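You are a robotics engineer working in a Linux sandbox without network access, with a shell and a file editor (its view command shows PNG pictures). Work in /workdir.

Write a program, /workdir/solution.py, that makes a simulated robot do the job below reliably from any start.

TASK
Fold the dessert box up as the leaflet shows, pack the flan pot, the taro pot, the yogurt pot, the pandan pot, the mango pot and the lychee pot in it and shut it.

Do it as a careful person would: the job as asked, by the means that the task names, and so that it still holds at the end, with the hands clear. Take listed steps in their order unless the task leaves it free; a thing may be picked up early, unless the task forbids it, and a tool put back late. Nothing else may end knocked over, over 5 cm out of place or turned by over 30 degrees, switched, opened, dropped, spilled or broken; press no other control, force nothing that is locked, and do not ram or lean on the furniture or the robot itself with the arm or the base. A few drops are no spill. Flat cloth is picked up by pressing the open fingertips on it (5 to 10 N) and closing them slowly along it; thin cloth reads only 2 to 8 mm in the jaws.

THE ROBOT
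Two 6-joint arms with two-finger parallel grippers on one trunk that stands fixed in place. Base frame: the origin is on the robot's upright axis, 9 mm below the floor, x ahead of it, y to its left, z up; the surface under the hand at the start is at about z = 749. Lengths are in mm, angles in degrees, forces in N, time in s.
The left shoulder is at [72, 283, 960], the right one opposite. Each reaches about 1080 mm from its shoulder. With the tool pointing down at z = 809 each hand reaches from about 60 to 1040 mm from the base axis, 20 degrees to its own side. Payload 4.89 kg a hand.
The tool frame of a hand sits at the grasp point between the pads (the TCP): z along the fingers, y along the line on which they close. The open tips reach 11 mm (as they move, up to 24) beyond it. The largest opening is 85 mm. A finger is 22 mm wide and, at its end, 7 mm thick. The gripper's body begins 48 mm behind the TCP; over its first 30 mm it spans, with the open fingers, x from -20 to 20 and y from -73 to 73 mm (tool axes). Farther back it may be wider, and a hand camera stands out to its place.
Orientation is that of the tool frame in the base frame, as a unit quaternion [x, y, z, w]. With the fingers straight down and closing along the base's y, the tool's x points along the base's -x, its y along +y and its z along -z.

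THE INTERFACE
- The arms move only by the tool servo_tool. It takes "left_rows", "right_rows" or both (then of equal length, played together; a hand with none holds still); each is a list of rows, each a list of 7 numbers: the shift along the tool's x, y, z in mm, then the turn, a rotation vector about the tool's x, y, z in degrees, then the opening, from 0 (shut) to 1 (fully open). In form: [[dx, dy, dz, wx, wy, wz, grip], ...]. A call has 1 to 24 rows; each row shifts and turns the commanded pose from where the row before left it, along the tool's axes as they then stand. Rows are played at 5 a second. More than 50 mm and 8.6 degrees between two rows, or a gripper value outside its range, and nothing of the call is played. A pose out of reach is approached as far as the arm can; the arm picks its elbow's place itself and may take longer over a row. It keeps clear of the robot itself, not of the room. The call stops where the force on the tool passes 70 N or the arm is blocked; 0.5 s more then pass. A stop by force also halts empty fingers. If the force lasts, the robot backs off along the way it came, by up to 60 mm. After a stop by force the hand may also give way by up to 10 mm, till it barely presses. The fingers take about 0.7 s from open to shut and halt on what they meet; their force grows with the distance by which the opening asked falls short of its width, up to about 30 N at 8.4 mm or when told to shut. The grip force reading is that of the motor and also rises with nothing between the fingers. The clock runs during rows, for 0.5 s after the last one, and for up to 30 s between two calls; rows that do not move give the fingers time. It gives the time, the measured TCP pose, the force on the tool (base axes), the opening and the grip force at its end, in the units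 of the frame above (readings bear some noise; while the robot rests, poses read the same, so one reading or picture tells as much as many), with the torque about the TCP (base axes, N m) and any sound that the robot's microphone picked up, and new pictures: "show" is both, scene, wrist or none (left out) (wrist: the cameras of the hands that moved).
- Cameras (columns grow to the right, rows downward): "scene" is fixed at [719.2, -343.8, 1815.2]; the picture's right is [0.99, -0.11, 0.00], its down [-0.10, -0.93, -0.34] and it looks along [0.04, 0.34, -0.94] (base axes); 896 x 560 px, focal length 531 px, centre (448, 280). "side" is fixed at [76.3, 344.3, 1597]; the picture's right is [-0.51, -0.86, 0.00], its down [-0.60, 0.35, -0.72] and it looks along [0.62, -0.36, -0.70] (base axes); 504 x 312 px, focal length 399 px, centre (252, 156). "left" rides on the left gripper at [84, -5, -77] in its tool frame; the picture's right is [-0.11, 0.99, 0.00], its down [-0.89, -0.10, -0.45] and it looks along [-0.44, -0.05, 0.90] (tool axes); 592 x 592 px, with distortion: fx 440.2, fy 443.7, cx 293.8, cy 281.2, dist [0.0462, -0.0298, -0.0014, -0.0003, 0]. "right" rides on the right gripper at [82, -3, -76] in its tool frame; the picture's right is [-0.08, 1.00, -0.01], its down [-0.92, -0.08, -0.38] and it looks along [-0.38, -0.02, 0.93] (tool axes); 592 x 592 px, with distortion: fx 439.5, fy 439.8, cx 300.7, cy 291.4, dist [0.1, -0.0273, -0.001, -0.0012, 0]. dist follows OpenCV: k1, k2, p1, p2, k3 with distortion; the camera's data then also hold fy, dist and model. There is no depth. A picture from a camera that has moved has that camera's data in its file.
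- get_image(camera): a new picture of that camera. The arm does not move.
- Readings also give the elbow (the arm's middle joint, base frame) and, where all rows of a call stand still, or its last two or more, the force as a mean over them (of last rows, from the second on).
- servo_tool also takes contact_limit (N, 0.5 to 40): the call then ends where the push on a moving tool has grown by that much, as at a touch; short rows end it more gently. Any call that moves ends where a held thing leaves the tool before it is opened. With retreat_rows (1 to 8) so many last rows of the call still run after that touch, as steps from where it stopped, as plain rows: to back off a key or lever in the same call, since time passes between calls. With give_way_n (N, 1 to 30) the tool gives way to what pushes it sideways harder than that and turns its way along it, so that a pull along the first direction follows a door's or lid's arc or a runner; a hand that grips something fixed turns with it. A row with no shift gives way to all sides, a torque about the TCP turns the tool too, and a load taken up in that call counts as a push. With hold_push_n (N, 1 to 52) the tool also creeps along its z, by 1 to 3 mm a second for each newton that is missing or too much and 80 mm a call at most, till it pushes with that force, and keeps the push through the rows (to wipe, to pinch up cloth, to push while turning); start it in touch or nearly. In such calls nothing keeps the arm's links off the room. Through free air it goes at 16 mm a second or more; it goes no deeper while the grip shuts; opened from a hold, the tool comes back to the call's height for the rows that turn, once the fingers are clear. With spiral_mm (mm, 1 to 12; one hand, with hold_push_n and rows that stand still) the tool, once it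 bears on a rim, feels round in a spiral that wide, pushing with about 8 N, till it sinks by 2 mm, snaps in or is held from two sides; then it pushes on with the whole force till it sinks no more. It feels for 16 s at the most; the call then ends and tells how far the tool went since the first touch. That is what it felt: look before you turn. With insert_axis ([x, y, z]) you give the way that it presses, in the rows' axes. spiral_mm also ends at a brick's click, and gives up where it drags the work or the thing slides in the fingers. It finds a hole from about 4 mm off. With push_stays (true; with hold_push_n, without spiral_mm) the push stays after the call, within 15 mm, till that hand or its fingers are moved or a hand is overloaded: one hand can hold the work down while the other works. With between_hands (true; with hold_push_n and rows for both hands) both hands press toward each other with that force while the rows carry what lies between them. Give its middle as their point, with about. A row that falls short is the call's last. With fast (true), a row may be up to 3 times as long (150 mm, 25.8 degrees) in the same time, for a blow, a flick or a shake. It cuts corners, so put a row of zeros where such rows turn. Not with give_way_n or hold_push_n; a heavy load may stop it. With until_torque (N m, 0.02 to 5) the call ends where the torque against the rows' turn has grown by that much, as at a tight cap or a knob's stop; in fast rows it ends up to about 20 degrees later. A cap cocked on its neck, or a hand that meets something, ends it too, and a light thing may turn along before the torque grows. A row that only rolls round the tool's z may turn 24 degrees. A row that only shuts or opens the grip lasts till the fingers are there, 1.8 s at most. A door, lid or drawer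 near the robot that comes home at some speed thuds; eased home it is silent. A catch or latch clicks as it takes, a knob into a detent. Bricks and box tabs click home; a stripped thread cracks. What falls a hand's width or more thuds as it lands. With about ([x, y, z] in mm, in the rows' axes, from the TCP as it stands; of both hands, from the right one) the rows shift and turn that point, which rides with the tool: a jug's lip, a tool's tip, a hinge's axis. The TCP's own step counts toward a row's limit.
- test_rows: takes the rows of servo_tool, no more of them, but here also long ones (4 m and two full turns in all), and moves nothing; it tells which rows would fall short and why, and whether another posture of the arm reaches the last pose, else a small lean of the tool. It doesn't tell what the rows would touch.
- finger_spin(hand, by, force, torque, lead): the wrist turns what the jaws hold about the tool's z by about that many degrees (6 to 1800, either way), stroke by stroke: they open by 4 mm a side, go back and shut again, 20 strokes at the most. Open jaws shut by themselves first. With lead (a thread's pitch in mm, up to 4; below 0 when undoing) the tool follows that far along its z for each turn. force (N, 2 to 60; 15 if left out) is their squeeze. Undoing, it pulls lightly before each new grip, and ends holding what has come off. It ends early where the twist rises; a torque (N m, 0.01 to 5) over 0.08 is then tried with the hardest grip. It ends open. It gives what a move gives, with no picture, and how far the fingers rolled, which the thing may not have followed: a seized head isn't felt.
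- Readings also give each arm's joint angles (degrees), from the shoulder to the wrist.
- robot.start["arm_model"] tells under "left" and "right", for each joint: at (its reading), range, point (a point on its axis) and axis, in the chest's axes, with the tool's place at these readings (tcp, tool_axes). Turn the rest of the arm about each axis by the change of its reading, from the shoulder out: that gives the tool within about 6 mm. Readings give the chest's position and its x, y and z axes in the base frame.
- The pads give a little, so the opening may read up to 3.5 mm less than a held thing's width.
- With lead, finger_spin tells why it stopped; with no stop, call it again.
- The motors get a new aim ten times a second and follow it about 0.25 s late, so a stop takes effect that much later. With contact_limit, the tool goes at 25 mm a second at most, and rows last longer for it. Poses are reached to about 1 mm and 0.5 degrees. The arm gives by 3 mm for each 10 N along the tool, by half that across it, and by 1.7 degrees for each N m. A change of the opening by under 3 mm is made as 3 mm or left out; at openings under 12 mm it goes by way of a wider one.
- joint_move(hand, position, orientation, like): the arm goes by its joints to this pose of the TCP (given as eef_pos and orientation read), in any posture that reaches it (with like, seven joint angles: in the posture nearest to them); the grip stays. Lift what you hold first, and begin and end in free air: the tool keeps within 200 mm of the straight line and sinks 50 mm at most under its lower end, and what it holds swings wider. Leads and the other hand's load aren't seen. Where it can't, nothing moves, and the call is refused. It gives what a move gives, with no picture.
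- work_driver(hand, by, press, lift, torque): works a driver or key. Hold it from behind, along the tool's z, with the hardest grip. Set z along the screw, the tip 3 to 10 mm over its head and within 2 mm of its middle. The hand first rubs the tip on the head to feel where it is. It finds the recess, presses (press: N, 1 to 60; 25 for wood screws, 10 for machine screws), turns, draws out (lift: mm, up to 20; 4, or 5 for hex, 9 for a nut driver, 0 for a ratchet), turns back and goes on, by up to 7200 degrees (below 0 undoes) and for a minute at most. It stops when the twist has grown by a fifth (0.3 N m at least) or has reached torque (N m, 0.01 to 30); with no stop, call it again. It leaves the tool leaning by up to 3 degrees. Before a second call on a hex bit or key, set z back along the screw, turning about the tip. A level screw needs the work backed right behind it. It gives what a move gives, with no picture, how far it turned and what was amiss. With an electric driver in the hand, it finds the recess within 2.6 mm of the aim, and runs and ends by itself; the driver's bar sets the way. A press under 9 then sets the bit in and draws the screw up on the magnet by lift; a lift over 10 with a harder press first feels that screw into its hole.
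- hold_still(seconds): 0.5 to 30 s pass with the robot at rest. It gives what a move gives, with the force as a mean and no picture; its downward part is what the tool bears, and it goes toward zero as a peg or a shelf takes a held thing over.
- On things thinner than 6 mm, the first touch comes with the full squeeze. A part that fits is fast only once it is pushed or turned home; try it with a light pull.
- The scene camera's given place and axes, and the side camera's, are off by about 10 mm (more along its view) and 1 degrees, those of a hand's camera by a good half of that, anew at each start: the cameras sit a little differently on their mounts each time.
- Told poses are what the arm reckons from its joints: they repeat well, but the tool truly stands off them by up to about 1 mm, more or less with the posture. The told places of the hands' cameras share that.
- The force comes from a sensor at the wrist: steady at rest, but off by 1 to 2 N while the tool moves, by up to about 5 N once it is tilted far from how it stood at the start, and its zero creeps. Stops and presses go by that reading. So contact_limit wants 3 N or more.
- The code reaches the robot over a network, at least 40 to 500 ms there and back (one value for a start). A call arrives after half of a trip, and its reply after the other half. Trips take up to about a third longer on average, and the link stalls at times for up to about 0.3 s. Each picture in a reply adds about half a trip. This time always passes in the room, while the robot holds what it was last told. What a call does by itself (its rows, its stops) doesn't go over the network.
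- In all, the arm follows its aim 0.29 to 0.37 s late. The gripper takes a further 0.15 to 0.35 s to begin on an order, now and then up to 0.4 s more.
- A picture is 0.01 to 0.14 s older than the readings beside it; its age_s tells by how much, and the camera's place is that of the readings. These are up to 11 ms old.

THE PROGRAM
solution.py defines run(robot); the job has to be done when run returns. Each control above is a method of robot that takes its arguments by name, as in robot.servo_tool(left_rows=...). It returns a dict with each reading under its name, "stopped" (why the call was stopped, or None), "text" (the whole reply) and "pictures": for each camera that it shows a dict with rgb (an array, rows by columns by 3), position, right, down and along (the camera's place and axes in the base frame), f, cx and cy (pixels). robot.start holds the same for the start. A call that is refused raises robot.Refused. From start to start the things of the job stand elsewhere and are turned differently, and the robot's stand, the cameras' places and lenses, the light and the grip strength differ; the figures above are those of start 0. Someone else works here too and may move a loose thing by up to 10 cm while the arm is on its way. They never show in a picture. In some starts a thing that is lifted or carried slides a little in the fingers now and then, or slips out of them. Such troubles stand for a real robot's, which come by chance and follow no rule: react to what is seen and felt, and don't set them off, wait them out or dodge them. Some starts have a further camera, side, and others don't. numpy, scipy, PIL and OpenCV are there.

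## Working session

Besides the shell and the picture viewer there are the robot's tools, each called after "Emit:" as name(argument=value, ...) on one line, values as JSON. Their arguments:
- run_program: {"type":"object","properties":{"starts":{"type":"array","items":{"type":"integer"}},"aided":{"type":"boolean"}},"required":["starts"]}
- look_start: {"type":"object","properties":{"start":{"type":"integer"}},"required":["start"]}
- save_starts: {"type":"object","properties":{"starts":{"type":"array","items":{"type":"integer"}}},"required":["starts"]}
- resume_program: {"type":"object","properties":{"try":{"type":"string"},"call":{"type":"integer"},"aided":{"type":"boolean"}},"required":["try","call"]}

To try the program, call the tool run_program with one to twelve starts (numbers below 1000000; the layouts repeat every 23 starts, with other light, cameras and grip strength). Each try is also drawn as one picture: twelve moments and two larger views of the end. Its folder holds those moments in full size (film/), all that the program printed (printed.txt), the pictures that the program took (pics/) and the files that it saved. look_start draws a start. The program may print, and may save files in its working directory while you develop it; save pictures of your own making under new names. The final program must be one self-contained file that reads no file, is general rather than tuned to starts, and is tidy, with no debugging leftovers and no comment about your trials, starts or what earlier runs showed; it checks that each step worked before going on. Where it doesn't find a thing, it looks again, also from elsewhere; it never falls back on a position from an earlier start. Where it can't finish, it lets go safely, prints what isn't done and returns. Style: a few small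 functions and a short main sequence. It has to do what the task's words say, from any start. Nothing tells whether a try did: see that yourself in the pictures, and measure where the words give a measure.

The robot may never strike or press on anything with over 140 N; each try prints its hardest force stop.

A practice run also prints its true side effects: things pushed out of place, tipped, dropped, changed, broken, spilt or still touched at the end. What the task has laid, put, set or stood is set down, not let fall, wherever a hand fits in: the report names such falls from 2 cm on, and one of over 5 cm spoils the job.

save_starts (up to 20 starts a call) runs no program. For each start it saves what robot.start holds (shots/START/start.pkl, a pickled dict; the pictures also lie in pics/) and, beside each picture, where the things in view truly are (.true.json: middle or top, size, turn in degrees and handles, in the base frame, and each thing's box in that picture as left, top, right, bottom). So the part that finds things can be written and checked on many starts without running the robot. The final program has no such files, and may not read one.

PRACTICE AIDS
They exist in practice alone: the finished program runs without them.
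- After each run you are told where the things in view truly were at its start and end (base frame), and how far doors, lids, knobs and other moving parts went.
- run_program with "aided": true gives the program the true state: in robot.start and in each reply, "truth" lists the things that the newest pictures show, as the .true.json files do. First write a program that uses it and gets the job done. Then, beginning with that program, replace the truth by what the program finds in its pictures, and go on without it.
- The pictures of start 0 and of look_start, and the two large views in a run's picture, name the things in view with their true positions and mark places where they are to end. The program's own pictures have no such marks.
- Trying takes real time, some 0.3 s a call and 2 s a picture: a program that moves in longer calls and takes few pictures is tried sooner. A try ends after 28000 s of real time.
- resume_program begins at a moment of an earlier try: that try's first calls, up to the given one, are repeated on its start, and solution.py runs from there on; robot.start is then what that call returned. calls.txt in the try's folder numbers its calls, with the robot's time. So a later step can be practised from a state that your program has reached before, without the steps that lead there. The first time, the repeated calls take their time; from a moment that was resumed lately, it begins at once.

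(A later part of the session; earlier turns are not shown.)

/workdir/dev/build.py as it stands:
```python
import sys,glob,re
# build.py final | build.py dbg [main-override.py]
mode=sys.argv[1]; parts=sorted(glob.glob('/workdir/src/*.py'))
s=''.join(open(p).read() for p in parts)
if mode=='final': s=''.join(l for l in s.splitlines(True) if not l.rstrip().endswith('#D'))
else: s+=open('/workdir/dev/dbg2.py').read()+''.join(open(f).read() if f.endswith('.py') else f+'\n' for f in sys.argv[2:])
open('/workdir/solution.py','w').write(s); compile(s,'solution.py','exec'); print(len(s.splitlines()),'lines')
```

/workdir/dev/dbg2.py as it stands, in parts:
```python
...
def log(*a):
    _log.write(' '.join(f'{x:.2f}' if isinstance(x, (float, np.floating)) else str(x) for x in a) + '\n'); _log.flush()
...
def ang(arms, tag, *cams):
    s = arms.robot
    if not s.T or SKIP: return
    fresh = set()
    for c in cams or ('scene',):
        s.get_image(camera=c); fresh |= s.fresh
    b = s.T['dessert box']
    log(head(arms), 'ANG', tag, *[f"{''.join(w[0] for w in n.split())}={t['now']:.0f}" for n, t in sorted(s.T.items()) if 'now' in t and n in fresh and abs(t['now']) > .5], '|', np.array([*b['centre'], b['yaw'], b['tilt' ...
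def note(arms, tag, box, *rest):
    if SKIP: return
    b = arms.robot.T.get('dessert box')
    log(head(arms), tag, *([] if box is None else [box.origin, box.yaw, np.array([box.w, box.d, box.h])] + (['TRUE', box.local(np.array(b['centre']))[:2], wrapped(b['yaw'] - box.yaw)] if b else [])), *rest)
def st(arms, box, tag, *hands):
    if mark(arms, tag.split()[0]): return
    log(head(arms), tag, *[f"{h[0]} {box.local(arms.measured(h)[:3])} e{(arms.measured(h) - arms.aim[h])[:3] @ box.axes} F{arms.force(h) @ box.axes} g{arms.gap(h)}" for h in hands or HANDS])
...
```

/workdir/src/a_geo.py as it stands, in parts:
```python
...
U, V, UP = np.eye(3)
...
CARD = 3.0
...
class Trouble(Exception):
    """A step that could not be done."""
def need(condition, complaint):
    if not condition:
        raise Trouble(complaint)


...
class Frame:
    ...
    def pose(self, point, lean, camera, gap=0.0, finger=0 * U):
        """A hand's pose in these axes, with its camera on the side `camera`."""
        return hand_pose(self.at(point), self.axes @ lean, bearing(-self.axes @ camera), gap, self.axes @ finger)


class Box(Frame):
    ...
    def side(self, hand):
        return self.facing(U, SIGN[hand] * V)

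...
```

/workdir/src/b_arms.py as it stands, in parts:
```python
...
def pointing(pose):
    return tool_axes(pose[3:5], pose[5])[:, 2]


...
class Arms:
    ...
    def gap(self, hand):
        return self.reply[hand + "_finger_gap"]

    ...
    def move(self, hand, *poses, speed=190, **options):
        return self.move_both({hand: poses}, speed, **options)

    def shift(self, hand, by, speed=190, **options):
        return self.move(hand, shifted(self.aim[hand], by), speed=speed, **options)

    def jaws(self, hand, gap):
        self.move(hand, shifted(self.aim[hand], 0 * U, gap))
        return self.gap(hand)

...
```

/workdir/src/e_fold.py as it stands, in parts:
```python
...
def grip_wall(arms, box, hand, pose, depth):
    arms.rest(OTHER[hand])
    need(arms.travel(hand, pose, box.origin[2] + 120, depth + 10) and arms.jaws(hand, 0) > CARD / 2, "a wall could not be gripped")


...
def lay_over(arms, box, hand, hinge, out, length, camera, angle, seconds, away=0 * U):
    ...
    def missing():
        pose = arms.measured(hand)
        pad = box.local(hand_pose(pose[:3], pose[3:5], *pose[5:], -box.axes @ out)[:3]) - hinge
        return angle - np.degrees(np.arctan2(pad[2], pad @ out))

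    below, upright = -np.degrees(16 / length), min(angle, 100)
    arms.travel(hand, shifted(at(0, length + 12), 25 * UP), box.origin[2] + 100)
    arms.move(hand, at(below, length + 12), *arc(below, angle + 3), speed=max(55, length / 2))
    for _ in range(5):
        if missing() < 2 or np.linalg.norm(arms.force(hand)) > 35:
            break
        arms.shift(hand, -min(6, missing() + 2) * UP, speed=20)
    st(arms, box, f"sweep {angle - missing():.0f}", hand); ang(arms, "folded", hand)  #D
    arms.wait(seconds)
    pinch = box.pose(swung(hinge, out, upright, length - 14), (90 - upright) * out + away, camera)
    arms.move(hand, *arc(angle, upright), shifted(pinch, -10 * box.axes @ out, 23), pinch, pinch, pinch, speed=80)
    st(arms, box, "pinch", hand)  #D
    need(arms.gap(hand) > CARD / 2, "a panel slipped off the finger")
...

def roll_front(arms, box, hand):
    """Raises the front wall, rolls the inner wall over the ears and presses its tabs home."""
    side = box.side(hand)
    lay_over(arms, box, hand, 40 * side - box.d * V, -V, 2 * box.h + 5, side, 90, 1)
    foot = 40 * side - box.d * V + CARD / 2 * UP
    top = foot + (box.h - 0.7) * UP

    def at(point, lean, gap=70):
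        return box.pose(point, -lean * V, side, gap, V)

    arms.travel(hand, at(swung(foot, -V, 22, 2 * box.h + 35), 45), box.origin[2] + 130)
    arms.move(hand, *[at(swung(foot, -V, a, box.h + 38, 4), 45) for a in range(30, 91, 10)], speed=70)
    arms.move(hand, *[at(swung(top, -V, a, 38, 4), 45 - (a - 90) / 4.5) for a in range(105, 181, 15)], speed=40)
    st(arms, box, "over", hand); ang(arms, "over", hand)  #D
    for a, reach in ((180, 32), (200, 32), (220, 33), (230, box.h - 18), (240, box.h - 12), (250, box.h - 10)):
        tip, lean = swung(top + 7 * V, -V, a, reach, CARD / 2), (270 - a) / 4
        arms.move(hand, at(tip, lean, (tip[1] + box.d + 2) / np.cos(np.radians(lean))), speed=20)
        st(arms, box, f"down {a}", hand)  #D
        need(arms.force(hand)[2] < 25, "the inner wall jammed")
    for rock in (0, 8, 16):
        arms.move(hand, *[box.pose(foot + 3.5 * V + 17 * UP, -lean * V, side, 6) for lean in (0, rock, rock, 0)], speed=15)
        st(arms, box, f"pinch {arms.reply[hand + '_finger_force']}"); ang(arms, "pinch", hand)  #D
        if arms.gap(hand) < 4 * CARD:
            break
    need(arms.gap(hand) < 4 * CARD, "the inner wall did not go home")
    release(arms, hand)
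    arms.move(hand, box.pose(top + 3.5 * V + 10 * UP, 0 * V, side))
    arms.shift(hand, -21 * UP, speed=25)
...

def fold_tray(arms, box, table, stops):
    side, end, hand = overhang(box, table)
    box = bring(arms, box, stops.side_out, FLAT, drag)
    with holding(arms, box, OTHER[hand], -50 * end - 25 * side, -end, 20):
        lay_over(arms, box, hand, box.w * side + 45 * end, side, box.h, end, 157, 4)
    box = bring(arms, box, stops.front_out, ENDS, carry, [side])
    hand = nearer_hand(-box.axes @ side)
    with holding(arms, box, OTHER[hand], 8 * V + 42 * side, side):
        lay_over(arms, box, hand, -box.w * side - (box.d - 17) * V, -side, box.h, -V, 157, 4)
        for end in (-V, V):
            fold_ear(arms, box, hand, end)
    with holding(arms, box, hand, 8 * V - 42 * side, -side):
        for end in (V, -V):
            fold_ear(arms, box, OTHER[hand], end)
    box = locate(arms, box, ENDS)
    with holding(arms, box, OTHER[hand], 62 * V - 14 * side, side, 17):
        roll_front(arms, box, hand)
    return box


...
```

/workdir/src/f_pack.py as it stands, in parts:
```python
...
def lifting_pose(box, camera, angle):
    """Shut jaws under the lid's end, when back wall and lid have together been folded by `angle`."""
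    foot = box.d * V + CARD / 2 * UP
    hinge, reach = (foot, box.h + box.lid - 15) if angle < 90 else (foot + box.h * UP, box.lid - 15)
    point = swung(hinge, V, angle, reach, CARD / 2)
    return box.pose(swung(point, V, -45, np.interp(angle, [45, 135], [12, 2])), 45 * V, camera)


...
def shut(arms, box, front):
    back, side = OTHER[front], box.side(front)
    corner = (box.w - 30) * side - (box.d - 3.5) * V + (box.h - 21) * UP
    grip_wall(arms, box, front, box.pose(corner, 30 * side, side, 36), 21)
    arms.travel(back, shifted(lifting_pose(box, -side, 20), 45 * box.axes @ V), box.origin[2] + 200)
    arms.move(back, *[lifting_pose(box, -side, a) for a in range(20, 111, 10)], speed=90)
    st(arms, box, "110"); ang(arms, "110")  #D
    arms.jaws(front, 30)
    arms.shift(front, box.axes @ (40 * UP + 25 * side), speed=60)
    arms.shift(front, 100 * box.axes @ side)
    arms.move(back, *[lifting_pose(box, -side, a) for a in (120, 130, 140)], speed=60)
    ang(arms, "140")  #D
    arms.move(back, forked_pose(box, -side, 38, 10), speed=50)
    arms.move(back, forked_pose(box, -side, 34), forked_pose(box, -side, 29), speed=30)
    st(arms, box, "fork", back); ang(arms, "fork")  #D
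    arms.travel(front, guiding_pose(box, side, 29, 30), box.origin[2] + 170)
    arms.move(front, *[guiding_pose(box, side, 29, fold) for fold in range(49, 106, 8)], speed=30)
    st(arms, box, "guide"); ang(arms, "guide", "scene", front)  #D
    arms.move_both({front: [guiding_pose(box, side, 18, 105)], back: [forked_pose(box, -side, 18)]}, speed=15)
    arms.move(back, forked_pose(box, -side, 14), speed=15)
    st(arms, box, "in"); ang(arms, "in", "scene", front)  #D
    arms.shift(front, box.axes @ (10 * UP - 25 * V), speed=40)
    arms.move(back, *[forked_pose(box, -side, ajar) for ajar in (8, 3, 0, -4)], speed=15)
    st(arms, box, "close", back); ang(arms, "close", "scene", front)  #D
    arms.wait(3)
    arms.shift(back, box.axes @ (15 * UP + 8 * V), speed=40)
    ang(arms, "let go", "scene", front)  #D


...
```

```bash
cd /workdir && cat > dev/tail.sh <<'E'
#!/bin/bash
# tail.sh PATTERN : log of the latest run from the first line matching PATTERN (or last 12 lines)
cd /workdir; n=${2:-$(ls runs | tail -1 | cut -c1-3)}; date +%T
for d in runs/${n}_*; do echo "== $d"; if grep -q -E "$1" $d/log.txt; then sed -n -E "/$1/,\$p" $d/log.txt; else tail -12 $d/log.txt; fi | sed 's/; the commanded pose is now the measured one//' | cut -c1-260; tail -4 $d/printed.txt; done
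E
chmod +x dev/tail.sh; dev/tail.sh "down 240"
```

```text
07:35:39
== runs/035_start0
#179 t408 down 240 l [-39.3 -60.3  20.1] e[0.7 0.7 3.1] F[0.3 1.9 6.8] g32.0
   >>#180 stopped in row 2 (left hand): the held thing left the tool
   >>#182 stopped in row 1 (left hand): the held thing left the tool
#184 t414 down 250 l [-39.8 -63.7  14.2] e[0.2 0.1 1.5] F[1.8 4.2 3.6] g25.9
#185 t417 pinch 21.0 l [-40.2 -69.2  16.7] e[-0.2  1.6 -1.8] F[ 0.7  8.6 -2.6] g12.8 r [-14.8  63.3   4.9] e[-0.8  1.3 15.4] F[-1.3 -5.3 37.9] g43.6
#186 t417 ANG pinch fw=90 iw=106 lbe=94 lfe=90 ls=91 rbe=94 wt=70 | [629. -39. 751. -80.   0.]
#187 t420 pinch 10.5 l [-40.1 -70.8  16.9] e[-0.1 -0.  -1.6] F[ 1.6  5.4 -3.3] g9.2 r [-14.8  63.3   4.9] e[-0.8  1.3 15.4] F[-1.9 -5.5 38.3] g43.6
#188 t420 ANG pinch fw=90 iw=109 lbe=94 lfe=90 ls=91 rbe=94 wt=71 | [629. -39. 751. -80.   0.]
   >>#192 heard: click, click
#192 t427 press l [-40.  -70.4  53.6] e[ 0.   0.4 11.4] F[-5.1 -2.5 26. ] g0.0
   >>#194 stopped in row 3 (right hand): the held thing left the tool
#202 t454 carried r [106.4  19.8  19.9] e[ 0.2 -0.2 -0.5] F[-1.  -0.   0.7] g2.9
#211 t482 carried l [106.5  22.2  21.3] e[0.3 2.2 0.9] F[-0.6  0.1  1.5] g2.9
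#217 t491 locate [800.8 -11.2 749.6] 99.56 [106.2  74.3  52.4] TRUE [ 0.1 -0.3] 0.44 0.75 [-0.4  3.3  0. ]
#221 t503 hold l [40.   1.3  3.2] e[ 0.   1.3 13.7] F[ 1.6  1.9 25.7] g41.9
#224 t515 sweep 91 r [-51.5  51.  232.2] e[-1.5 -0.7  0. ] F[ 0.6 -0.   0.3] g44.8
#225 t515 ANG folded bw=82 fw=90 iw=92 lf=3 rbe=94 rfe=90 rs=91 wt=87 | [801. -11. 751. 100.   0.]
#227 t520 pinch r [-51.3  81.8 220.7] e[-1.3 -0.1  0.1] F[-2.4 -1.1  1.3] g3.2
#229 t525 ANG released bw=44 fw=90 iw=92 rbe=94 rfe=90 rs=91 wt=87 | [801. -11. 751. 100.   0.]
   >>#231 stopped in row 3 (left hand): the held thing left the tool
#237 t543 hold r [-25.1 179.7   4.4] e[-0.1  0.8 14.9] F[-0.8  7.8 32.6] g0.0
#241 t558 sweep 167 l [ 60.9 229.   10.8] e[-0.5 -0.8  2.3] F[-0.9 -1.8  4.6] g18.7
#242 t558 ANG folded bw=33 lbe=93 ls=91 rbe=94 rlw=167 | [789. -13. 791. 100.  33.]
#244 t567 pinch l [ 96.3 229.3  33.9] e[-0.6 -0.6  2.5] F[-2.4  1.   5.1] g2.9
#246 t569 ANG released bw=33 lbe=93 ls=91 rbe=94 rlw=99 | [789. -13. 791. 100.  33.]
#251 t586 hold l [ 25.7 178.4   3.9] e[ 0.7 -0.5 14.4] F[ 4.3  5.4 31.3] g0.0
#255 t599 sweep 167 r [-61.5 230.1  10.4] e[-0.   0.2  3.4] F[ 1.  -1.   4.2] g18.7
#256 t599 ANG folded bw=33 lbe=93 llw=168 rbe=94 rlw=99 rs=91 | [789. -13. 791. 100.  33.]
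#258 t608 pinch r [-96.3 230.5  34.6] e[0.6 0.6 3.2] F[3.4 0.2 5.1] g3.2
#260 t610 ANG released bw=33 lbe=93 llw=99 rbe=94 rlw=99 rs=91 | [789. -13. 791. 100.  33.]
#267 t627 sweep 95 r [-41.1 243.9  12.4] e[-0.7  3.2  4. ] F[1.  5.6 5. ] g43.2
#268 t627 ANG folded bw=33 lbe=93 llw=99 lf=81 rbe=94 rlw=99 rs=91 | [789. -13. 791. 100.  33.]
#270 t632 pinch r [-41.1 259.7  33.8] e[-1.1 -1.7  3.8] F[ 1.7 -6.5  1.8] g3.6
#272 t636 ANG released bw=33 lbe=93 llw=99 lf=51 rbe=93 rlw=99 rs=91 | [791. -11. 791. 100.  33.]
#278 t656 hold l [25.4 -0.5  4.1] e[ 0.4  0.2 14.6] F[ 0.5  5.1 24.3] g0.0
#284 t674 carried l [107.3  19.8  21.9] e[ 1.1 -0.2  1.5] F[-0.4 -1.1  0.7] g2.9
#290 t684 locate [685.6 -30.  749.6] 99.34 [106.2  74.3  52.4] TRUE [ 0.9 -0.5] -0.34 1.00 [ 0.2 -0.7  0. ]
#297 t700 took 5 l [646.4 365.4] 0.88 roll 10 w 47.92 45.50 11.00
#299 t707 put [ 0.5  0.8 -0.6] [1.2 0.1 0.6] 45.50
#321 t736 pot missed 4 [ 866.  -448.   749.6] 84.10
#327 t748 took 4 r [ 865.1 -449.4] 1.98 roll 10 w 47.78 45.50 11.30
#329 t756 put [-0.4 -0.8  1.2] [1.9 1.1 1.1] 45.50
#338 t773 took 2 r [ 721.8 -357.2] 2.17 roll 55 w 46.81 47.20 18.00
#340 t780 put [-0.1  0.  -0.4] [1.8 0.7 1.6] 47.20
#348 t795 took 1 r [ 884.1 -347.7] 2.17 roll 145 w 46.93 45.20 14.50
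#350 t802 put [ 0.5 -0.1  0.1] [ 0.5 -0.6  5. ] 45.50
#359 t822 took 3 l [584.1 250.6] 0.42 roll 185 w 46.93 45.20 14.10
#361 t829 put [ 0.   0.7 -0.9] [ 1.2 -0.2  3.1] 45.20
#369 t844 took 0 l [781.7 470.4] 0.76 roll 325 w 47.01 45.20 12.30
#371 t852 put [-1.5  0.6  0. ] [-2.3  0.1  0. ] 45.20
flan[-51.9  35.5  14.4]/0 taro[ 55.9 -17.7  14.4]/0 yogu[55.4 35.1 14.4]/0 pand[ -0.  -18.6  14.4]/0 mang[-0.6 33.2 14.4]/0 lych[-54.1 -14.8  14.4]/0
#380 t863 locate [686.  -30.2 749.6] 99.36 [106.2  74.3  52.4] TRUE [ 1.2 -0.2] -0.36 1.00 [-0.2 -0.3  0. ]
#386 t882 110 l [ 75.7 -72.1  31.3] e[-0.5 -1.3 -0.1] F[-0.5 -5.2  1.5] g9.5 r [  0.2  38.1 166. ] e[ 0.2  1.2 -0.8] F[-0.   1.  -0.7] g0.0
#387 t882 ANG 110 fw=90 iw=93 l=18 lf=51 rfe=90 rlw=98 rs=91 wt=87 | [687. -29. 751. 100.   0.]
#392 t889 ANG 140 bw=91 lbe=93 llw=99 l=15 lf=51 rbe=93 rlw=98 rs=91 | [756. -18. 751.  99.   0.]
#394 t894 fork r [-0.  47.4 64.2] e[-0.   0.9 -0.3] F[ 1.1 -0.8 -0.4] g74.3
#395 t894 ANG fork bw=78 lbe=93 llw=99 l=9 lf=51 rbe=93 rlw=98 rs=91 | [760. -17. 751.  99.   0.]
#397 t900 guide l [ -2.8 -62.9  91. ] e[ 0.  -0.6  0.9] F[ 0.1 -1.8  1.1] g0.0 r [ 0.  47.6 64.6] e[0.  1.1 0.1] F[ 0.1 -0.5 -0.5] g74.3
#399 t900 ANG guide bw=77 iw=92 lbe=93 l=9 lf=51 rbe=93 rlw=98 wt=87 | [761. -17. 751.  99.   0.]
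#401 t904 in l [ -3.  -69.2  62.7] e[-0.2 -0.5 -0.1] F[ 0.  -1.1  1.4] g0.0 r [ 0.7 43.7 55.9] e[ 0.7  0.5 -0.7] F[ 0.7 -0.5  0.6] g71.6
#403 t904 ANG in bw=80 fw=90 iw=92 lbe=93 l=9 rbe=93 rlw=98 wt=87 | [767. -15. 751.  99.   0.]
#405 t908 close r [-0.  42.9 46.2] e[-0.   0.8 -0.1] F[ 0.6 -0.1  1.7] g68.8
#407 t908 ANG close bw=90 fw=90 iw=92 lbe=93 l=9 rbe=93 rfe=90 wt=87 | [767. -15. 751.  99.   0.]
#411 t914 ANG let go bw=83 fw=90 iw=92 lbe=93 l=9 rbe=93 rfe=90 wt=87 | [772. -15. 751.  99.   0.]
#416 t919 locate [679.8 -36.4 749.6] 103.65 [106.2  74.3  52.4] TRUE [  0.6 -97. ] -0.65 0.42 [-5.4  6.8  0. ]
#419 t922 locate [774.5 -13.7 749.6] 103.18 [106.2  74.3  52.4] TRUE [0.8 0.4] -0.18 1.00 [  1.7 -90.4   0. ]
#422 t932 shut [ 0.  -0.7 -0.7 -0.7 -0.7  0.   0.  -0.7 -0.7 -0.7  0.  -0.7 -0.7  0.   0.   0.   0.   0.   0.   0.   0.   nan]
== runs/035_start3
#216 t541 down 240 l [-39.6 -66.9  19. ] e[0.4 1.1 2.2] F[0.6 3.  5.7] g29.9
#217 t544 down 250 l [-39.8 -69.2  14.9] e[0.2 1.4 2.2] F[0.5 3.2 5.4] g25.3
#218 t546 pinch 27.4 l [-40.1 -75.7  17.5] e[-0.1  1.6 -1. ] F[-0.3  4.1 -2.5] g13.1 r [-14.2  62.4   4.6] e[-0.2  0.4 15.1] F[ 0.  -3.6 29.3] g41.6
#219 t546 ANG pinch fw=89 iw=103 lbe=95 lfe=90 ls=90 rbe=96 wt=71 | [ 677.  -49.  732. -100.    0.]
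#220 t549 pinch 22.4 l [-39.9 -76.9  17.5] e[ 0.1  0.4 -1. ] F[ 0.1  2.4 -1. ] g10.3 r [-14.2  62.4   4.6] e[-0.2  0.4 15.1] F[-0.3 -3.9 29.5] g41.6
#221 t549 ANG pinch fw=90 iw=108 lbe=95 lfe=90 ls=90 rbe=96 wt=70 | [ 677.  -49.  732. -100.    0.]
#225 t558 press l [-39.7 -76.5  54.4] e[ 0.3  0.8 13.9] F[-2.2 -5.3 28.5] g0.0
   >>#230 stopped in row 4 (right hand): the held thing left the tool
Not done: fold the box, pack the pots, shut the lid (the inner wall's tabs did not click).
== runs/035_start5
#170 t376 down 240 l [-39.6 -58.2  19.4] e[0.4 0.2 1.9] F[0.9 1.8 3.5] g35.3
#171 t377 down 250 l [-39.6 -61.1  15.2] e[0.4 0.5 2.1] F[-0.1  1.8  5. ] g25.5
#172 t380 pinch 31.7 l [-39.7 -69.3  17.6] e[ 0.3  0.2 -0.9] F[ 1.6  2.1 -1.2] g9.1 r [-14.2  64.5   3.8] e[-0.2  2.5 14.3] F[ 1.  -4.  30.3] g41.0
#173 t380 ANG pinch fw=90 iw=110 lbe=91 lfe=90 ls=90 rbe=93 wt=70 | [654.  19. 749. -82.   0.]
   >>#177 heard: click, click
#177 t387 press l [-39.9 -68.4  59.2] e[ 0.1  1.1 11.6] F[-4.1 -2.5 26. ] g0.0
   >>#179 stopped in row 3 (right hand): the held thing left the tool
#187 t414 carried r [98.6 19.8 26. ] e[-0.1 -0.2  0.2] F[0.3 0.4 0.2] g2.7
#196 t439 carried l [99.6 20.7 26.4] e[1.  0.7 0.6] F[0.3 0.5 0.6] g2.7
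#202 t448 locate [827.9  46.3 748. ] 98.43 [98.6 73.  57.8] TRUE [-1.3  0.1] -0.43 0.63 [2.5 2.8 0. ]
#206 t459 hold l [41.6 -0.6  3.4] e[ 1.6 -0.6 13.9] F[ 2.2  5.2 22.8] g41.4
#209 t471 sweep 91 r [-48.6  49.8 240.8] e[ 1.4 -0.4  0.3] F[-0.7 -0.9  1.1] g44.1
#210 t471 ANG folded bw=82 fw=90 iw=90 lf=3 rbe=93 rfe=90 rs=90 wt=89 | [829.  45. 749.  98.   0.]
#212 t477 pinch r [-49.2  81.2 229.5] e[0.8 0.2 0.6] F[0.9 0.4 1.4] g2.7
#214 t482 ANG released bw=44 fw=90 iw=90 lf=1 rbe=93 rfe=90 rs=90 wt=89 | [829.  45. 749.  98.   0.]
   >>#216 stopped in row 3 (left hand): the held thing left the tool
#222 t499 hold r [-24.  180.9   3.3] e[ 1.   0.5 13.8] F[-2.5  7.9 27.8] g0.0
#226 t512 sweep 166 l [ 47.8 232.   12.8] e[-0.9  0.6  2.4] F[0.  0.7 3. ] g21.3
#227 t512 ANG folded bw=33 lbe=90 ls=90 lf=1 rbe=92 rlw=165 | [817.  43. 789.  98.  33.]
#229 t521 pinch l [ 87.2 232.   38.8] e[-1.3  0.6  2.1] F[-4.1 -0.1  2.5] g3.0
#231 t524 ANG released bw=33 lbe=90 ls=90 lf=1 rbe=92 rlw=97 | [817.  43. 789.  98.  33.]
#236 t540 hold l [ 24.5 180.4   3.5] e[-0.5 -0.1 14. ] F[ 3.8  8.5 29.5] g0.0
#240 t553 sweep 168 r [-48.4 230.6  11.1] e[ 0.2 -0.8  2.7] F[ 0.2 -0.2  3.1] g21.3
#241 t553 ANG folded bw=33 lbe=90 llw=168 lf=1 rbe=92 rlw=97 rs=90 | [817.  43. 789.  98.  33.]
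#243 t562 pinch r [-87.5 231.8  41.1] e[0.9 0.3 4.3] F[2.2 3.3 6.1] g2.7
#245 t564 ANG released bw=33 lbe=90 llw=98 lf=1 rbe=92 rlw=97 rs=90 | [817.  43. 789.  98.  33.]
#247 t574 sweep 97 r [-40.9 241.7  42.6] e[-0.5  0.4  1.7] F[-0.6  3.  -1. ] g41.4
#248 t574 ANG folded bw=33 lbe=90 llw=98 lf=98 rbe=92 rlw=97 rs=90 | [817.  43. 789.  99.  33.]
#250 t579 pinch r [-40.4 261.4  38.4] e[-0.4 -0.9  3. ] F[-0.9  1.5  4.2] g3.0
#252 t582 ANG released bw=33 lbe=90 llw=98 lf=55 rbe=92 rlw=97 rs=90 | [819.  46. 789. 100.  33.]
#258 t602 hold l [25.2 -2.   3.9] e[ 0.2  0.1 14.4] F[ 2.7  7.7 25.6] g0.0
#264 t618 carried l [98.9 20.1 26.5] e[0.2 0.1 0.7] F[ 0.1 -0.4  0.1] g2.7
#270 t627 locate [710.6  26.3 748. ] 97.90 [98.6 73.  57.8] TRUE [ 0.7 -0.5] 0.10 0.84 [-0.6 -1.7  0. ]
#277 t642 took 5 l [704.6 375.6] 0.74 roll 10 w 50.07 46.70 18.40
#279 t649 put [-0.3 -0.9  1.1] [0.1 0.1 0.7] 46.70
#288 t668 took 2 r [ 884.5 -372.8] 0.53 roll 10 w 49.20 46.40 22.00
#290 t676 put [-1.1  0.5  0.2] [ 0.1 -0.4  2.5] 46.40
#298 t690 took 1 r [ 781.7 -374.8] 0.70 roll 55 w 48.91 45.60 14.40
#300 t696 put [-1.1  0.4 -0.1] [-1.8 -0.4  4. ] 45.60
#308 t712 took 0 r [ 738.5 -294.3] 1.75 roll 145 w 48.84 46.00 20.40
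#310 t718 put [-1.3  0.3 -1.3] [1.1 0.  1.7] 46.00
#319 t736 took 4 l [876.5 331.6] 0.65 roll 235 w 49.24 48.30 32.00
#321 t743 put [0.1 0.4 1.8] [ 0.8 -0.8  1.3] 48.30
#329 t758 took 3 l [767.4 503.3] 0.49 roll 325 w 49.20 46.40 20.80
#331 t765 put [-1.  -0.  -1.3] [0.  0.2 0.5] 46.40
flan[ 58.3 -21.6  14. ]/0 taro[-0.2 29.9 14. ]/0 yogu[56.7 32.1 14. ]/0 pand[-57.2  33.8  14. ]/0 mang[-57.5 -19.7  14. ]/0 lych[ -0.2 -21.6  14. ]/0
#340 t776 locate [710.3  28.7 748. ] 97.95 [98.6 73.  57.8] TRUE [-1.8 -0.4] 0.05 0.94 [ 2.4 -0.1  0. ]
#346 t796 110 l [ 69.2 -68.2  36.2] e[ 0.6  1.3 -0.6] F[ 0.9  0.7 -1.4] g9.5 r [  0.3  36.9 170.1] e[0.3 0.4 0.3] F[-1.4 -1.7  0.6] g0.0
#347 t796 ANG 110 fw=90 iw=91 l=19 lf=55 rfe=90 rlw=97 rs=90 wt=90 | [709.  27. 749.  98.   0.]
#352 t803 ANG 140 bw=90 iw=90 llw=98 l=46 lf=55 rlw=97 rs=90 wt=89 | [718.  29. 749.  98.   0.]
#354 t807 fork r [ 0.8 46.1 71.6] e[0.8 0.9 1.6] F[-2.2 -1.2  2.7] g75.2
#355 t807 ANG fork bw=90 lbe=90 llw=98 ls=90 l=52 rbe=90 rlw=97 rs=90 | [722.  29. 749.  98.   0.]
#357 t813 guide l [ -1.7 -62.7  90.1] e[ 1.1 -0.   1.1] F[ 1.9 -3.9  1.4] g0.0 r [ 0.6 46.6 70.7] e[0.6 1.4 0.7] F[-0.8  0.7 -0.2] g75.2
#359 t813 ANG guide bw=85 fw=90 iw=90 lbe=89 l=69 lf=100 rbe=89 wt=89 | [712.  27. 749.  99.   0.]
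#361 t817 in l [ -1.7 -67.8  63.4] e[1.1 0.  1.5] F[ 1.4 -3.5  2.7] g0.0 r [ 0.8 43.2 61.9] e[ 0.8  1.3 -0.1] F[-0.2  1.9 -1.1] g73.0
#363 t817 ANG in bw=87 fw=90 iw=90 l=79 lf=104 rbe=90 rfe=90 wt=89 | [711.  27. 749.  98.   0.]
#365 t821 close r [ 0.3 40.8 52.2] e[0.3 0.1 0.4] F[-1.2 -0.4  2.2] g67.3
#367 t821 ANG close bw=88 fw=90 iw=90 lbe=90 l=94 lf=86 rbe=90 wt=89 | [713.  27. 749.  98.   0.]
#371 t826 ANG let go bw=88 fw=90 iw=90 lbe=90 l=94 lf=86 rbe=90 wt=89 | [713.  27. 749.  98.   0.]
#376 t831 locate [712.5  28.4 748. ] 98.27 [98.6 73.  57.8] TRUE [-1.5 -0.3] -0.27 0.98 [ 1.9 -2.2  0. ]
#379 t840 shut [0.7 0.7 0.7 0.7 1.3 0.7 0.7 0.7 0.7 1.3 1.3 0.7 0.7 0.  0.7 0.7 0.7 0.7 0.7 0.7 0.7 0.7]
== runs/035_start9
#187 t490 down 240 l [-39.9 -62.5  20.4] e[0.1 0.9 2.6] F[1.6 2.3 3.5] g34.6
#188 t492 down 250 l [-39.9 -65.8  15.4] e[0.1 1.1 2.3] F[1.1 2.  2.9] g26.6
#189 t494 pinch 14.9 l [-40.1 -74.   17.4] e[-0.1  1.3 -1.1] F[ 1.3  5.4 -3.8] g11.2 r [-14.5  62.6   4.9] e[-0.5  0.6 15.4] F[ 0.9 -3.7 29.9] g42.1
#190 t494 ANG pinch fw=90 iw=110 lbe=95 lfe=90 ls=90 rbe=96 wt=69 | [603. -31. 740. -94.   0.]
#194 t503 press l [-40.2 -74.4  63.7] e[-0.2  0.9 13.2] F[-4.  -4.7 29.2] g0.0
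   >>#196 stopped in row 4 (left hand): the held thing left the tool
   >>#201 stopped in row 4 (right hand): the held thing left the tool
Not done: fold the box, pack the pots, shut the lid (the inner wall's tabs did not click).
```

```bash
cd /workdir && python3 - <<'E'
s=open('src/e_fold.py').read()
old=s[s.index("    for rock in (0, 8, 16):"):s.index("def fold_tray")]
new='''

def lock_front(arms, box, hand):
    """Squeezes the double wall, rocking it so that the tabs slide to their slots, and presses them home."""
    def at(z, gap=0, lean=0, inside=3.5):
        return box.pose(40 * box.side(hand) + (inside - box.d) * V + z * UP, -lean * V, box.side(hand), gap)

    for rock in (8, 12, 16):
        arms.move(hand, at(18), *[at(18, 0, lean, 2) for lean in (0, rock, 0, rock, 0)], speed=15)
        st(arms, box, f"squeeze {arms.reply[hand + '_finger_force']}"); ang(arms, "squeeze", hand)  #D
        need(arms.gap(hand) < 5 * CARD, "the inner wall did not go home")
        arms.jaws(hand, 30)
        arms.move(hand, at(box.h + 14, 30), at(box.h + 14), at(box.h + 12), speed=60)
        arms.move(hand, at(box.h - 10), at(box.h + 14), speed=25)
        st(arms, box, "press", hand); ang(arms, "press", hand)  #D
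        if arms.clicks:
            return
        arms.jaws(hand, 30)
        arms.move(hand, at(14, 30), speed=60)
    raise Trouble("the inner wall's tabs did not click")


'''
s=s.replace(old,new)
s=s.replace("        roll_front(arms, box, hand)\n","        roll_front(arms, box, hand)\n        lock_front(arms, box, hand)\n")
s=s.replace('"""Raises the front wall, rolls the inner wall over the ears and presses its tabs home."""','"""Raises the front wall and rolls the inner wall over the ears."""')
s=s.replace("        if missing() < 2 or np","        if angle == upright or missing() < 2 or np")
open('src/e_fold.py','w').write(s)

s=open('src/f_pack.py').read()
s=s.replace('''    hinge, reach = (foot, box.h + box.lid - 15) if angle < 90 else (foot + box.h * UP, box.lid - 15)
''','''    hinge, reach = (foot, box.h + box.lid - 15) if angle < 90 else (foot + box.h * UP, box.lid + 21 - 0.4 * angle)
''')
s=s.replace('''    corner = (box.w - 30) * side - (box.d - 3.5) * V + (box.h - 21) * UP
    grip_wall(arms, box, front, box.pose(corner, 30 * side, side, 36), 21)
''','''    corner = (box.w - 30) * side - (box.d - 3.5) * V + (box.h - 12) * UP
    grip_wall(arms, box, front, box.pose(corner, 40 * side, side, 36), 21)
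''')
s=s.replace("for a in range(20, 111, 10)], speed=90)","for a in np.linspace(20, 125, 12)], speed=90)")
s=s.replace("for a in (120, 130, 140)], speed=60)","for a in (133, 140)], speed=60)")
s=s.replace('''    arms.shift(front, box.axes @ (40 * UP + 25 * side), speed=60)
    arms.shift(front, 100 * box.axes @ side)
''','''    arms.shift(front, -33 * pointing(arms.aim[front]), speed=60)
    arms.shift(front, 100 * box.axes @ side)
''')
open('src/f_pack.py','w').write(s)
E
python3 dev/build.py dbg "RESUME=('035_start0',380)"
```

```text
1129 lines
```

Emit:
resume_program(try="035_start0", call=380, aided=true)

```text
start 0: the program ran to its end; ended at 863 s after 0 calls; force stops 0; side effects: none; picture: runs/036_start0/film.png
truly, at the start (base frame, mm): dessert box middle [788.0, 56.0, 751.0], turned -161.0 degrees; flan pot middle [696.0, -315.0, 761.0], turned 79.0 degrees; dessert box inside top [789.0, 54.0, 752.0], turned -161.0 degrees; taro pot middle [584.0, 251.0, 761.0], turned 36.0 degrees; yogurt pot middle [782.0, 470.0, 761.0], turned -134.0 degrees; pandan pot middle [647.0, 366.0, 761.0], turned -178.0 degrees; mango pot middle [830.0, -280.0, 761.0], turned 77.0 degrees; lychee pot middle [931.0, -278.0, 761.0], turned 177.0 degrees; dessert box right lid wing middle [737.0, -171.0, 751.0], turned to 0.0 degrees (shut 90.0, open 0.0); dessert box right back ear middle [695.0, -81.0, 751.0], turned to 0.0 degrees (shut 90.0, open 0.0); dessert box lid middle [850.0, -129.0, 751.0], turned to -0.0 degrees (shut 90.0, open 0.0); dessert box lid flap middle [879.0, -215.0, 751.0], turned to 0.0 degrees (shut 90.0, open 0.0); dessert box right side middle [663.0, 13.0, 751.0], turned to 0.0 degrees (shut 90.0, open 0.0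); dessert box back wall middle [820.0, -39.0, 751.0], turned to -0.0 degrees (shut 90.0, open 0.0); dessert box inner wall middle [738.0, 206.0, 751.0], turned to -0.0 degrees (shut 90.0, open 0.0); dessert box wall top middle [747.0, 178.0, 751.0], turned to -0.0 degrees (shut 90.0, open 0.0)
truly, at the end (base frame, mm): dessert box middle [686.0, -29.0, 751.0], turned 99.0 degrees; flan pot middle [659.0, -87.0, 764.0], turned 73.0 degrees; dessert box inside top [684.0, -30.0, 752.0], turned 99.0 degrees; taro pot middle [694.0, 28.0, 764.0], turned 84.0 degrees; yogurt pot middle [642.0, 19.0, 764.0], turned -134.0 degrees; pandan pot middle [704.0, -27.0, 764.0], turned -179.0 degrees; mango pot middle [653.0, -36.0, 764.0], turned 72.0 degrees; lychee pot middle [709.0, -81.0, 764.0], turned 172.0 degrees; dessert box left lid wing middle [538.0, -154.0, 837.0], turned to 99.2 degrees (shut 90.0, open 0.0); dessert box left side middle [703.0, -134.0, 777.0], turned to 91.0 degrees (shut 90.0, open 0.0); dessert box right side middle [668.0, 75.0, 777.0], turned to 90.7 degrees (shut 90.0, open 0.0); dessert box left back ear middle [630.0, -117.0, 776.0], turned to 92.9 degrees (shut 90.0, open 0.0); dessert box right front ear middle [744.0, 55.0, 776.0], turned to 89.6 degrees (shut 90.0, open 0.0); dessert box wall top middle [756.0, -18.0, 803.0], turned to 87.2 degrees (shut 90.0, open 0.0); dessert box left front ear middle [768.0, -91.0, 776.0], turned to 89.6 degrees (shut 90.0, open 0.0); dessert box right back ear middle [605.0, 35.0, 776.0], turned to 93.4 degrees (shut 90.0, open 0.0)
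truly, parts that move: dessert box right lid wing turns from 90 (shut) to 0 (open) degrees: 0 at the start, 0 to 167.3 on the way, 98.6 at the end; dessert box right back ear turns from 90 (shut) to 0 (open) degrees: 0 at the start, -77.1 to 172 on the way, 93.4 at the end; dessert box lid turns from 90 (shut) to 0 (open) degrees: -0 at the start, -0.2 to 0.2 on the way, -0.1 at the end; dessert box lid flap turns from 90 (shut) to 0 (open) degrees: 0 at the start, -1 to 92.9 on the way, 50.8 at the end; dessert box right side turns from 90 (shut) to 0 (open) degrees: 0 at the start, 0 to 160.5 on the way, 90.7 at the end; dessert box back wall turns from 90 (shut) to 0 (open) degrees: -0 at the start, -0.5 to 82.2 on the way, 34.5 at the end; dessert box inner wall turns from 90 (shut) to 0 (open) degrees: -0 at the start, -0 to 109.2 on the way, 92 at the end; dessert box wall top turns from 90 (shut) to 0 (open) degrees: -0 at the start, -0 to 98.6 on the way, 87.2 at the end
Not done: fold the box, pack the pots, shut the lid (the inner wall's tabs did not click).
```

```bash
cd /workdir && dev/tail.sh RESUMED; python3 dev/build.py dbg "RESUME=('035_start3',217)"
```

```text
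07:54:07
== runs/036_start0
plan (np.float64(32.50450016422031), -45) [(1, 'right', array([ 884., -348.])), (2, 'right', array([ 724., -356.])), (4, 'right', array([ 804., -396.]))]
Not done: fold the box, pack the pots, shut the lid (the inner wall's tabs did not click).
1129 lines
```

Emit:
resume_program(try="035_start3", call=217, aided=true)

```text
start 3: the program ran to its end; ended at 1048 s after 226 calls; force stops 0; side effects: none; picture: runs/037_start3/film.png
truly, at the start (base frame, mm): dessert box middle [770.0, -167.0, 732.0], turned 149.0 degrees; flan pot middle [987.0, 59.0, 743.0], turned -45.0 degrees; dessert box inside top [769.0, -168.0, 734.0], turned 149.0 degrees; taro pot middle [612.0, -479.0, 743.0], turned 172.0 degrees; yogurt pot middle [722.0, -590.0, 743.0], turned -42.0 degrees; pandan pot middle [1018.0, -624.0, 743.0], turned 13.0 degrees; mango pot middle [793.0, 104.0, 743.0], turned 131.0 degrees; lychee pot middle [817.0, 231.0, 743.0], turned -162.0 degrees; dessert box lid flap middle [614.0, -427.0, 732.0], turned to 0.0 degrees (shut 90.0, open 0.0); dessert box lid middle [664.0, -344.0, 732.0], turned to -0.0 degrees (shut 90.0, open 0.0); dessert box right lid wing middle [569.0, -291.0, 732.0], turned to 0.0 degrees (shut 90.0, open 0.0); dessert box right front ear middle [721.0, -14.0, 732.0], turned to -0.0 degrees (shut 90.0, open 0.0); dessert box right side middle [667.0, -105.0, 732.0], turned to 0.0 degrees (shut 90.0, open 0.0); dessert box left lid wing middle [755.0, -403.0, 732.0], turned to 0.0 degrees (shut 90.0, open 0.0); dessert box back wall middle [715.0, -258.0, 732.0], turned to -0.0 degrees (shut 90.0, open 0.0); dessert box right back ear middle [613.0, -196.0, 732.0],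 turned to 0.0 degrees (shut 90.0, open 0.0)
truly, at the end (base frame, mm): dessert box middle [741.0, -62.0, 732.0], turned 80.0 degrees; flan pot middle [875.0, 300.0, 743.0], turned -49.0 degrees; dessert box inside top [739.0, -61.0, 734.0], turned 80.0 degrees; taro pot middle [704.0, -56.0, 746.0], turned 136.0 degrees; yogurt pot middle [722.0, -590.0, 743.0], turned -42.0 degrees; pandan pot middle [674.0, -282.0, 754.0], turned -27.0 degrees; mango pot middle [781.0, 314.0, 743.0], turned 131.0 degrees; lychee pot middle [755.0, -64.0, 746.0], turned -162.0 degrees; dessert box left lid wing middle [549.0, -116.0, 818.0], turned to 97.9 degrees (shut 90.0, open 0.0); dessert box left side middle [724.0, -154.0, 758.0], turned to 90.4 degrees (shut 90.0, open 0.0)
truly, parts that move: dessert box lid flap turns from 90 (shut) to 0 (open) degrees: 0 at the start, -0.2 to 94.6 on the way, 51.4 at the end; dessert box lid turns from 90 (shut) to 0 (open) degrees: -0 at the start, -0.3 to -0 on the way, -0.3 at the end; dessert box right lid wing turns from 90 (shut) to 0 (open) degrees: 0 at the start, 0 to 168.2 on the way, 99 at the end; dessert box right front ear turns from 90 (shut) to 0 (open) degrees: -0 at the start, -71 to 172 on the way, 89.6 at the end; dessert box right side turns from 90 (shut) to 0 (open) degrees: 0 at the start, 0 to 158.5 on the way, 90.4 at the end; dessert box left lid wing turns from 90 (shut) to 0 (open) degrees: 0 at the start, 0 to 166.2 on the way, 97.9 at the end; dessert box back wall turns from 90 (shut) to 0 (open) degrees: -0 at the start, -0 to 81.2 on the way, 33 at the end; dessert box right back ear turns from 90 (shut) to 0 (open) degrees: 0 at the start, -70.8 to 172 on the way, 95.2 at the end
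Not done: pack the pots, shut the lid (a pot could not be gripped).
```

```bash
cd /workdir && dev/tail.sh RESUMED
```

```text
08:14:15
== runs/037_start3
RESUMED at down 6 217
#218 t548 squeeze 37.9 l [-40.2 -78.3  17.3] e[-0.2  0.5 -0.7] F[ 1.   3.6 -1.1] g9.2 r [-14.6  61.4   4.8] e[-0.6 -0.6 15.3] F[ 0.7 -5.9 29.7] g41.2
#219 t548 ANG squeeze fw=90 iw=106 lbe=95 lfe=90 ls=90 rbe=96 wt=74 | [ 676.  -48.  732. -100.    0.]
   >>#222 heard: click, click
#222 t557 press l [-39.8 -77.   64.3] e[ 0.2  0.3 -0.5] F[ 0.6 -0.2 -0.5] g0.0
#223 t557 ANG press fw=89 iw=91 lbe=95 lfe=90 ls=90 rbe=96 wt=88 | [ 677.  -48.  732. -100.    0.]
   >>#224 stopped in row 3 (right hand): the held thing left the tool
#232 t585 carried r [95.  20.2 18.7] e[ 0.8  0.2 -0.1] F[0.2 0.  0.3] g2.8
#239 t607 carried r [-94.3  19.4  17.7] e[-0.1 -0.6 -1.1] F[ 0.2  0.4 -0.2] g2.8
#245 t618 locate [871.3 -83.3 731.2] 80.09 [94.2 80.8 50.8] TRUE [-0.5 -0.8] -0.09 0.69 [ 0.3 -1.7  0. ]
#249 t631 hold r [-40.1  -1.2   3.5] e[-0.1 -1.2 14. ] F[-1.7  3.7 26.3] g41.6
#252 t642 sweep 90 l [ 50.7  59.4 243.6] e[0.7 1.4 1.5] F[-0.2 -0.4  0.2] g46.0
#253 t642 ANG folded bw=81 fw=89 iw=91 lbe=95 lfe=90 ls=90 lf=2 wt=88 | [872. -84. 732.  80.   0.]
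#255 t649 pinch l [ 50.2  89.8 232. ] e[0.2 1.  1.5] F[-0.9  0.1  1.4] g2.8
#257 t654 ANG released bw=43 fw=89 iw=91 lbe=95 lfe=90 ls=90 lf=1 wt=88 | [873. -84. 732.  80.   0.]
   >>#259 stopped in row 3 (right hand): the held thing left the tool
#265 t675 hold l [ 24.8 196.6   4.4] e[-0.2 -0.3 14.9] F[ 0.9  8.2 32.5] g0.0
#269 t690 sweep 166 r [-50.6 247.5  10.8] e[ 0.5 -0.4  4.1] F[ 0.5 -0.1  4.3] g21.6
#270 t690 ANG folded bw=31 lbe=94 llw=166 lf=1 rbe=95 rs=90 | [860. -82. 774.  80.  31.]
#272 t699 pinch r [-84.2 247.6  32.1] e[ 1.  -0.2  2.3] F[ 4.6 -0.4  3. ] g2.8
#274 t702 ANG released bw=31 lbe=94 llw=98 lf=1 rbe=95 rs=90 | [860. -82. 774.  80.  31.]
#279 t723 hold r [-25.6 197.    3.8] e[-0.6  0.1 14.3] F[-3.   8.7 30.8] g0.0
#283 t736 sweep 167 l [ 50.7 247.9   9.9] e[-0.4  0.   3.2] F[-0.7  0.8  4.8] g21.6
#284 t736 ANG folded bw=31 lbe=94 llw=98 ls=90 lf=1 rbe=95 rlw=168 | [861. -82. 774.  80.  31.]
#286 t746 pinch l [ 84.4 248.3  32.6] e[-0.8  0.4  2.7] F[-2.9 -0.7  5.3] g2.8
#288 t750 ANG released bw=31 lbe=94 llw=98 ls=90 lf=1 rbe=95 rlw=99 | [861. -82. 774.  80.  31.]
#290 t761 sweep 94 l [ 40.5 260.5  34.7] e[0.1 1.5 0.7] F[-0.6  2.9 -1.6] g41.6
#291 t761 ANG folded bw=31 lbe=94 llw=98 ls=90 lf=91 rbe=95 rlw=99 | [861. -82. 774.  80.  31.]
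#293 t767 pinch l [ 40.2 278.   31.4] e[ 0.2 -1.6  3. ] F[-2.1 -3.6  2.1] g3.2
#295 t770 ANG released bw=31 lbe=94 llw=98 ls=90 lf=53 rbe=95 rlw=99 | [861. -82. 774.  80.  31.]
#301 t792 hold r [-26.1   7.    3.8] e[-1.1  1.1 14.3] F[-2.9  7.6 25.7] g0.0
#307 t812 carried r [-95.5  20.9  19.7] e[-1.3  0.9  0.9] F[0.4 0.2 0.5] g2.8
#313 t822 locate [740.7 -61.7 731.2] 80.01 [94.2 80.8 50.8] TRUE [-0.3 -0.4] -0.01 1.00 [-1.2 -1.3  0. ]
#320 t840 took 4 l [816.2 230.7] 0.80 roll 350 w 50.15 47.60 19.70
#322 t847 put [-0.3 -0.2  0. ] [-0.4 -0.2  1.4] 47.60
#331 t868 took 5 r [ 634.8 -539.9] 1.23 roll 20 w 50.11 47.10 16.50
#333 t876 put [-0.7 -1.1  0.3] [0.  1.4 0.3] 47.10
#341 t894 took 1 r [ 869.  -596.2] 1.52 roll 60 w 49.25 47.10 25.20
   >>#342 stopped in row 20 (right hand): the held thing left the tool
#342 t898 SLIPPED [ 672.3 -202.5  805.4   20.4   14.2   35.2   42.2] 42.10
#361 t923 pot missed 1 [ 672.  -290.   731.2] 85.10
#380 t951 pot missed 1 [ 672.  -290.   731.2] 85.10
#399 t978 pot missed 1 [ 672.  -290.   731.2] 85.10
#418 t1005 pot missed 1 [ 672.  -290.   731.2] 85.10
#437 t1032 pot missed 1 [ 672.  -290.   731.2] 85.10
Not done: pack the pots, shut the lid (a pot could not be gripped).
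```

```bash
cd /workdir
ls runs/037_start3/pics | grep png | tr '\n' ' '; sed -n '338,345p' runs/037_start3/calls.txt; python3 - <<'E'
import re
s=open('/workdir/dev/dbg2.py').read()
s=s.replace("    if SKIP:\n        if SKIP[0][:2]","    if SKIP:\n        if key == 'press': arms.clicks = 2\n        if SKIP[0][:2]")
open('/workdir/dev/dbg2.py','w').write(s)
E
```

```text
265_left.png 269_left.png 292_left.png 293_right.png 302_left.png 306_left.png 320_right.png 325_right.png 335_left.png 340_left.png 343_left.png 347_left.png 365_left.png 366_right.png 371_left.png 382_right.png 393_right.png 400_right.png 403_left.png 404_right.png 406_left.png 407_right.png 409_left.png 410_right.png 413_left.png 414_right.png 416_left.png 417_right.png 420_right.png 423_left.png 424_right.png 426_left.png 427_right.png 429_left.png 430_right.png 432_left.png 433_right.png 435_left.png 436_right.png 439_right.png 442_left.png 443_right.png 445_left.png 446_right.png 449_left.png 450_right.png 452_left.png 453_right.png 455_left.png 456_right.png 459_right.png 462_left.png 463_right.png 465_left.png 466_right.png 468_left.png 469_right.png 471_left.png 472_right.png 474_left.png 475_right.png 478_right.png 481_left.png 482_right.png 485_left.png 486_right.png 488_left.png 489_right.png 491_left.png 492_right.png 494_left.png 495_right.png 338 887.0 s get_image
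339 889.1 s servo_tool
340 891.6 s servo_tool
341 893.5 s servo_tool
342 898.4 s servo_tool
343 901.0 s servo_tool
344 902.7 s servo_tool
345 903.2 s get_image
```

```bash
cd /workdir && cat dev/mont.py; P=runs/037_start3/pics; python3 dev/mont.py tmp/m.png 3 500 $P/393_right.png $P/400_right.png $P/420_right.png $P/404_right.png $P/417_right.png $P/414_right.png
```

```text
import sys, cv2, numpy as np, os
# mont.py out cols width files...
out, cols, w = sys.argv[1], int(sys.argv[2]), int(sys.argv[3])
ims=[]
for f in sys.argv[4:]:
    crop=None
    if ':' in f: f,c=f.split(':'); crop=list(map(int,c.split(',')))
    im=cv2.imread(f)
    if crop: im=im[crop[1]:crop[3],crop[0]:crop[2]]
    s=w/im.shape[1]
    im=cv2.resize(im,None,fx=s,fy=s,interpolation=cv2.INTER_AREA if s<1 else cv2.INTER_CUBIC)
    im=cv2.resize(im,(w,im.shape[0]))
    cv2.putText(im,os.path.basename(f)[:-4],(3,14),0,0.5,(0,0,255),1)
    ims.append(im)
rows=[]
for i in range(0,len(ims),cols):
    r=ims[i:i+cols]; h=max(x.shape[0] for x in r)
    r=[np.pad(x,((0,h-x.shape[0]),(0,0),(0,0))) for x in r]+[np.zeros((h,w,3),np.uint8)]*(cols-len(r))
    rows.append(np.hstack(r))
cv2.imwrite(out,np.vstack(rows))
```

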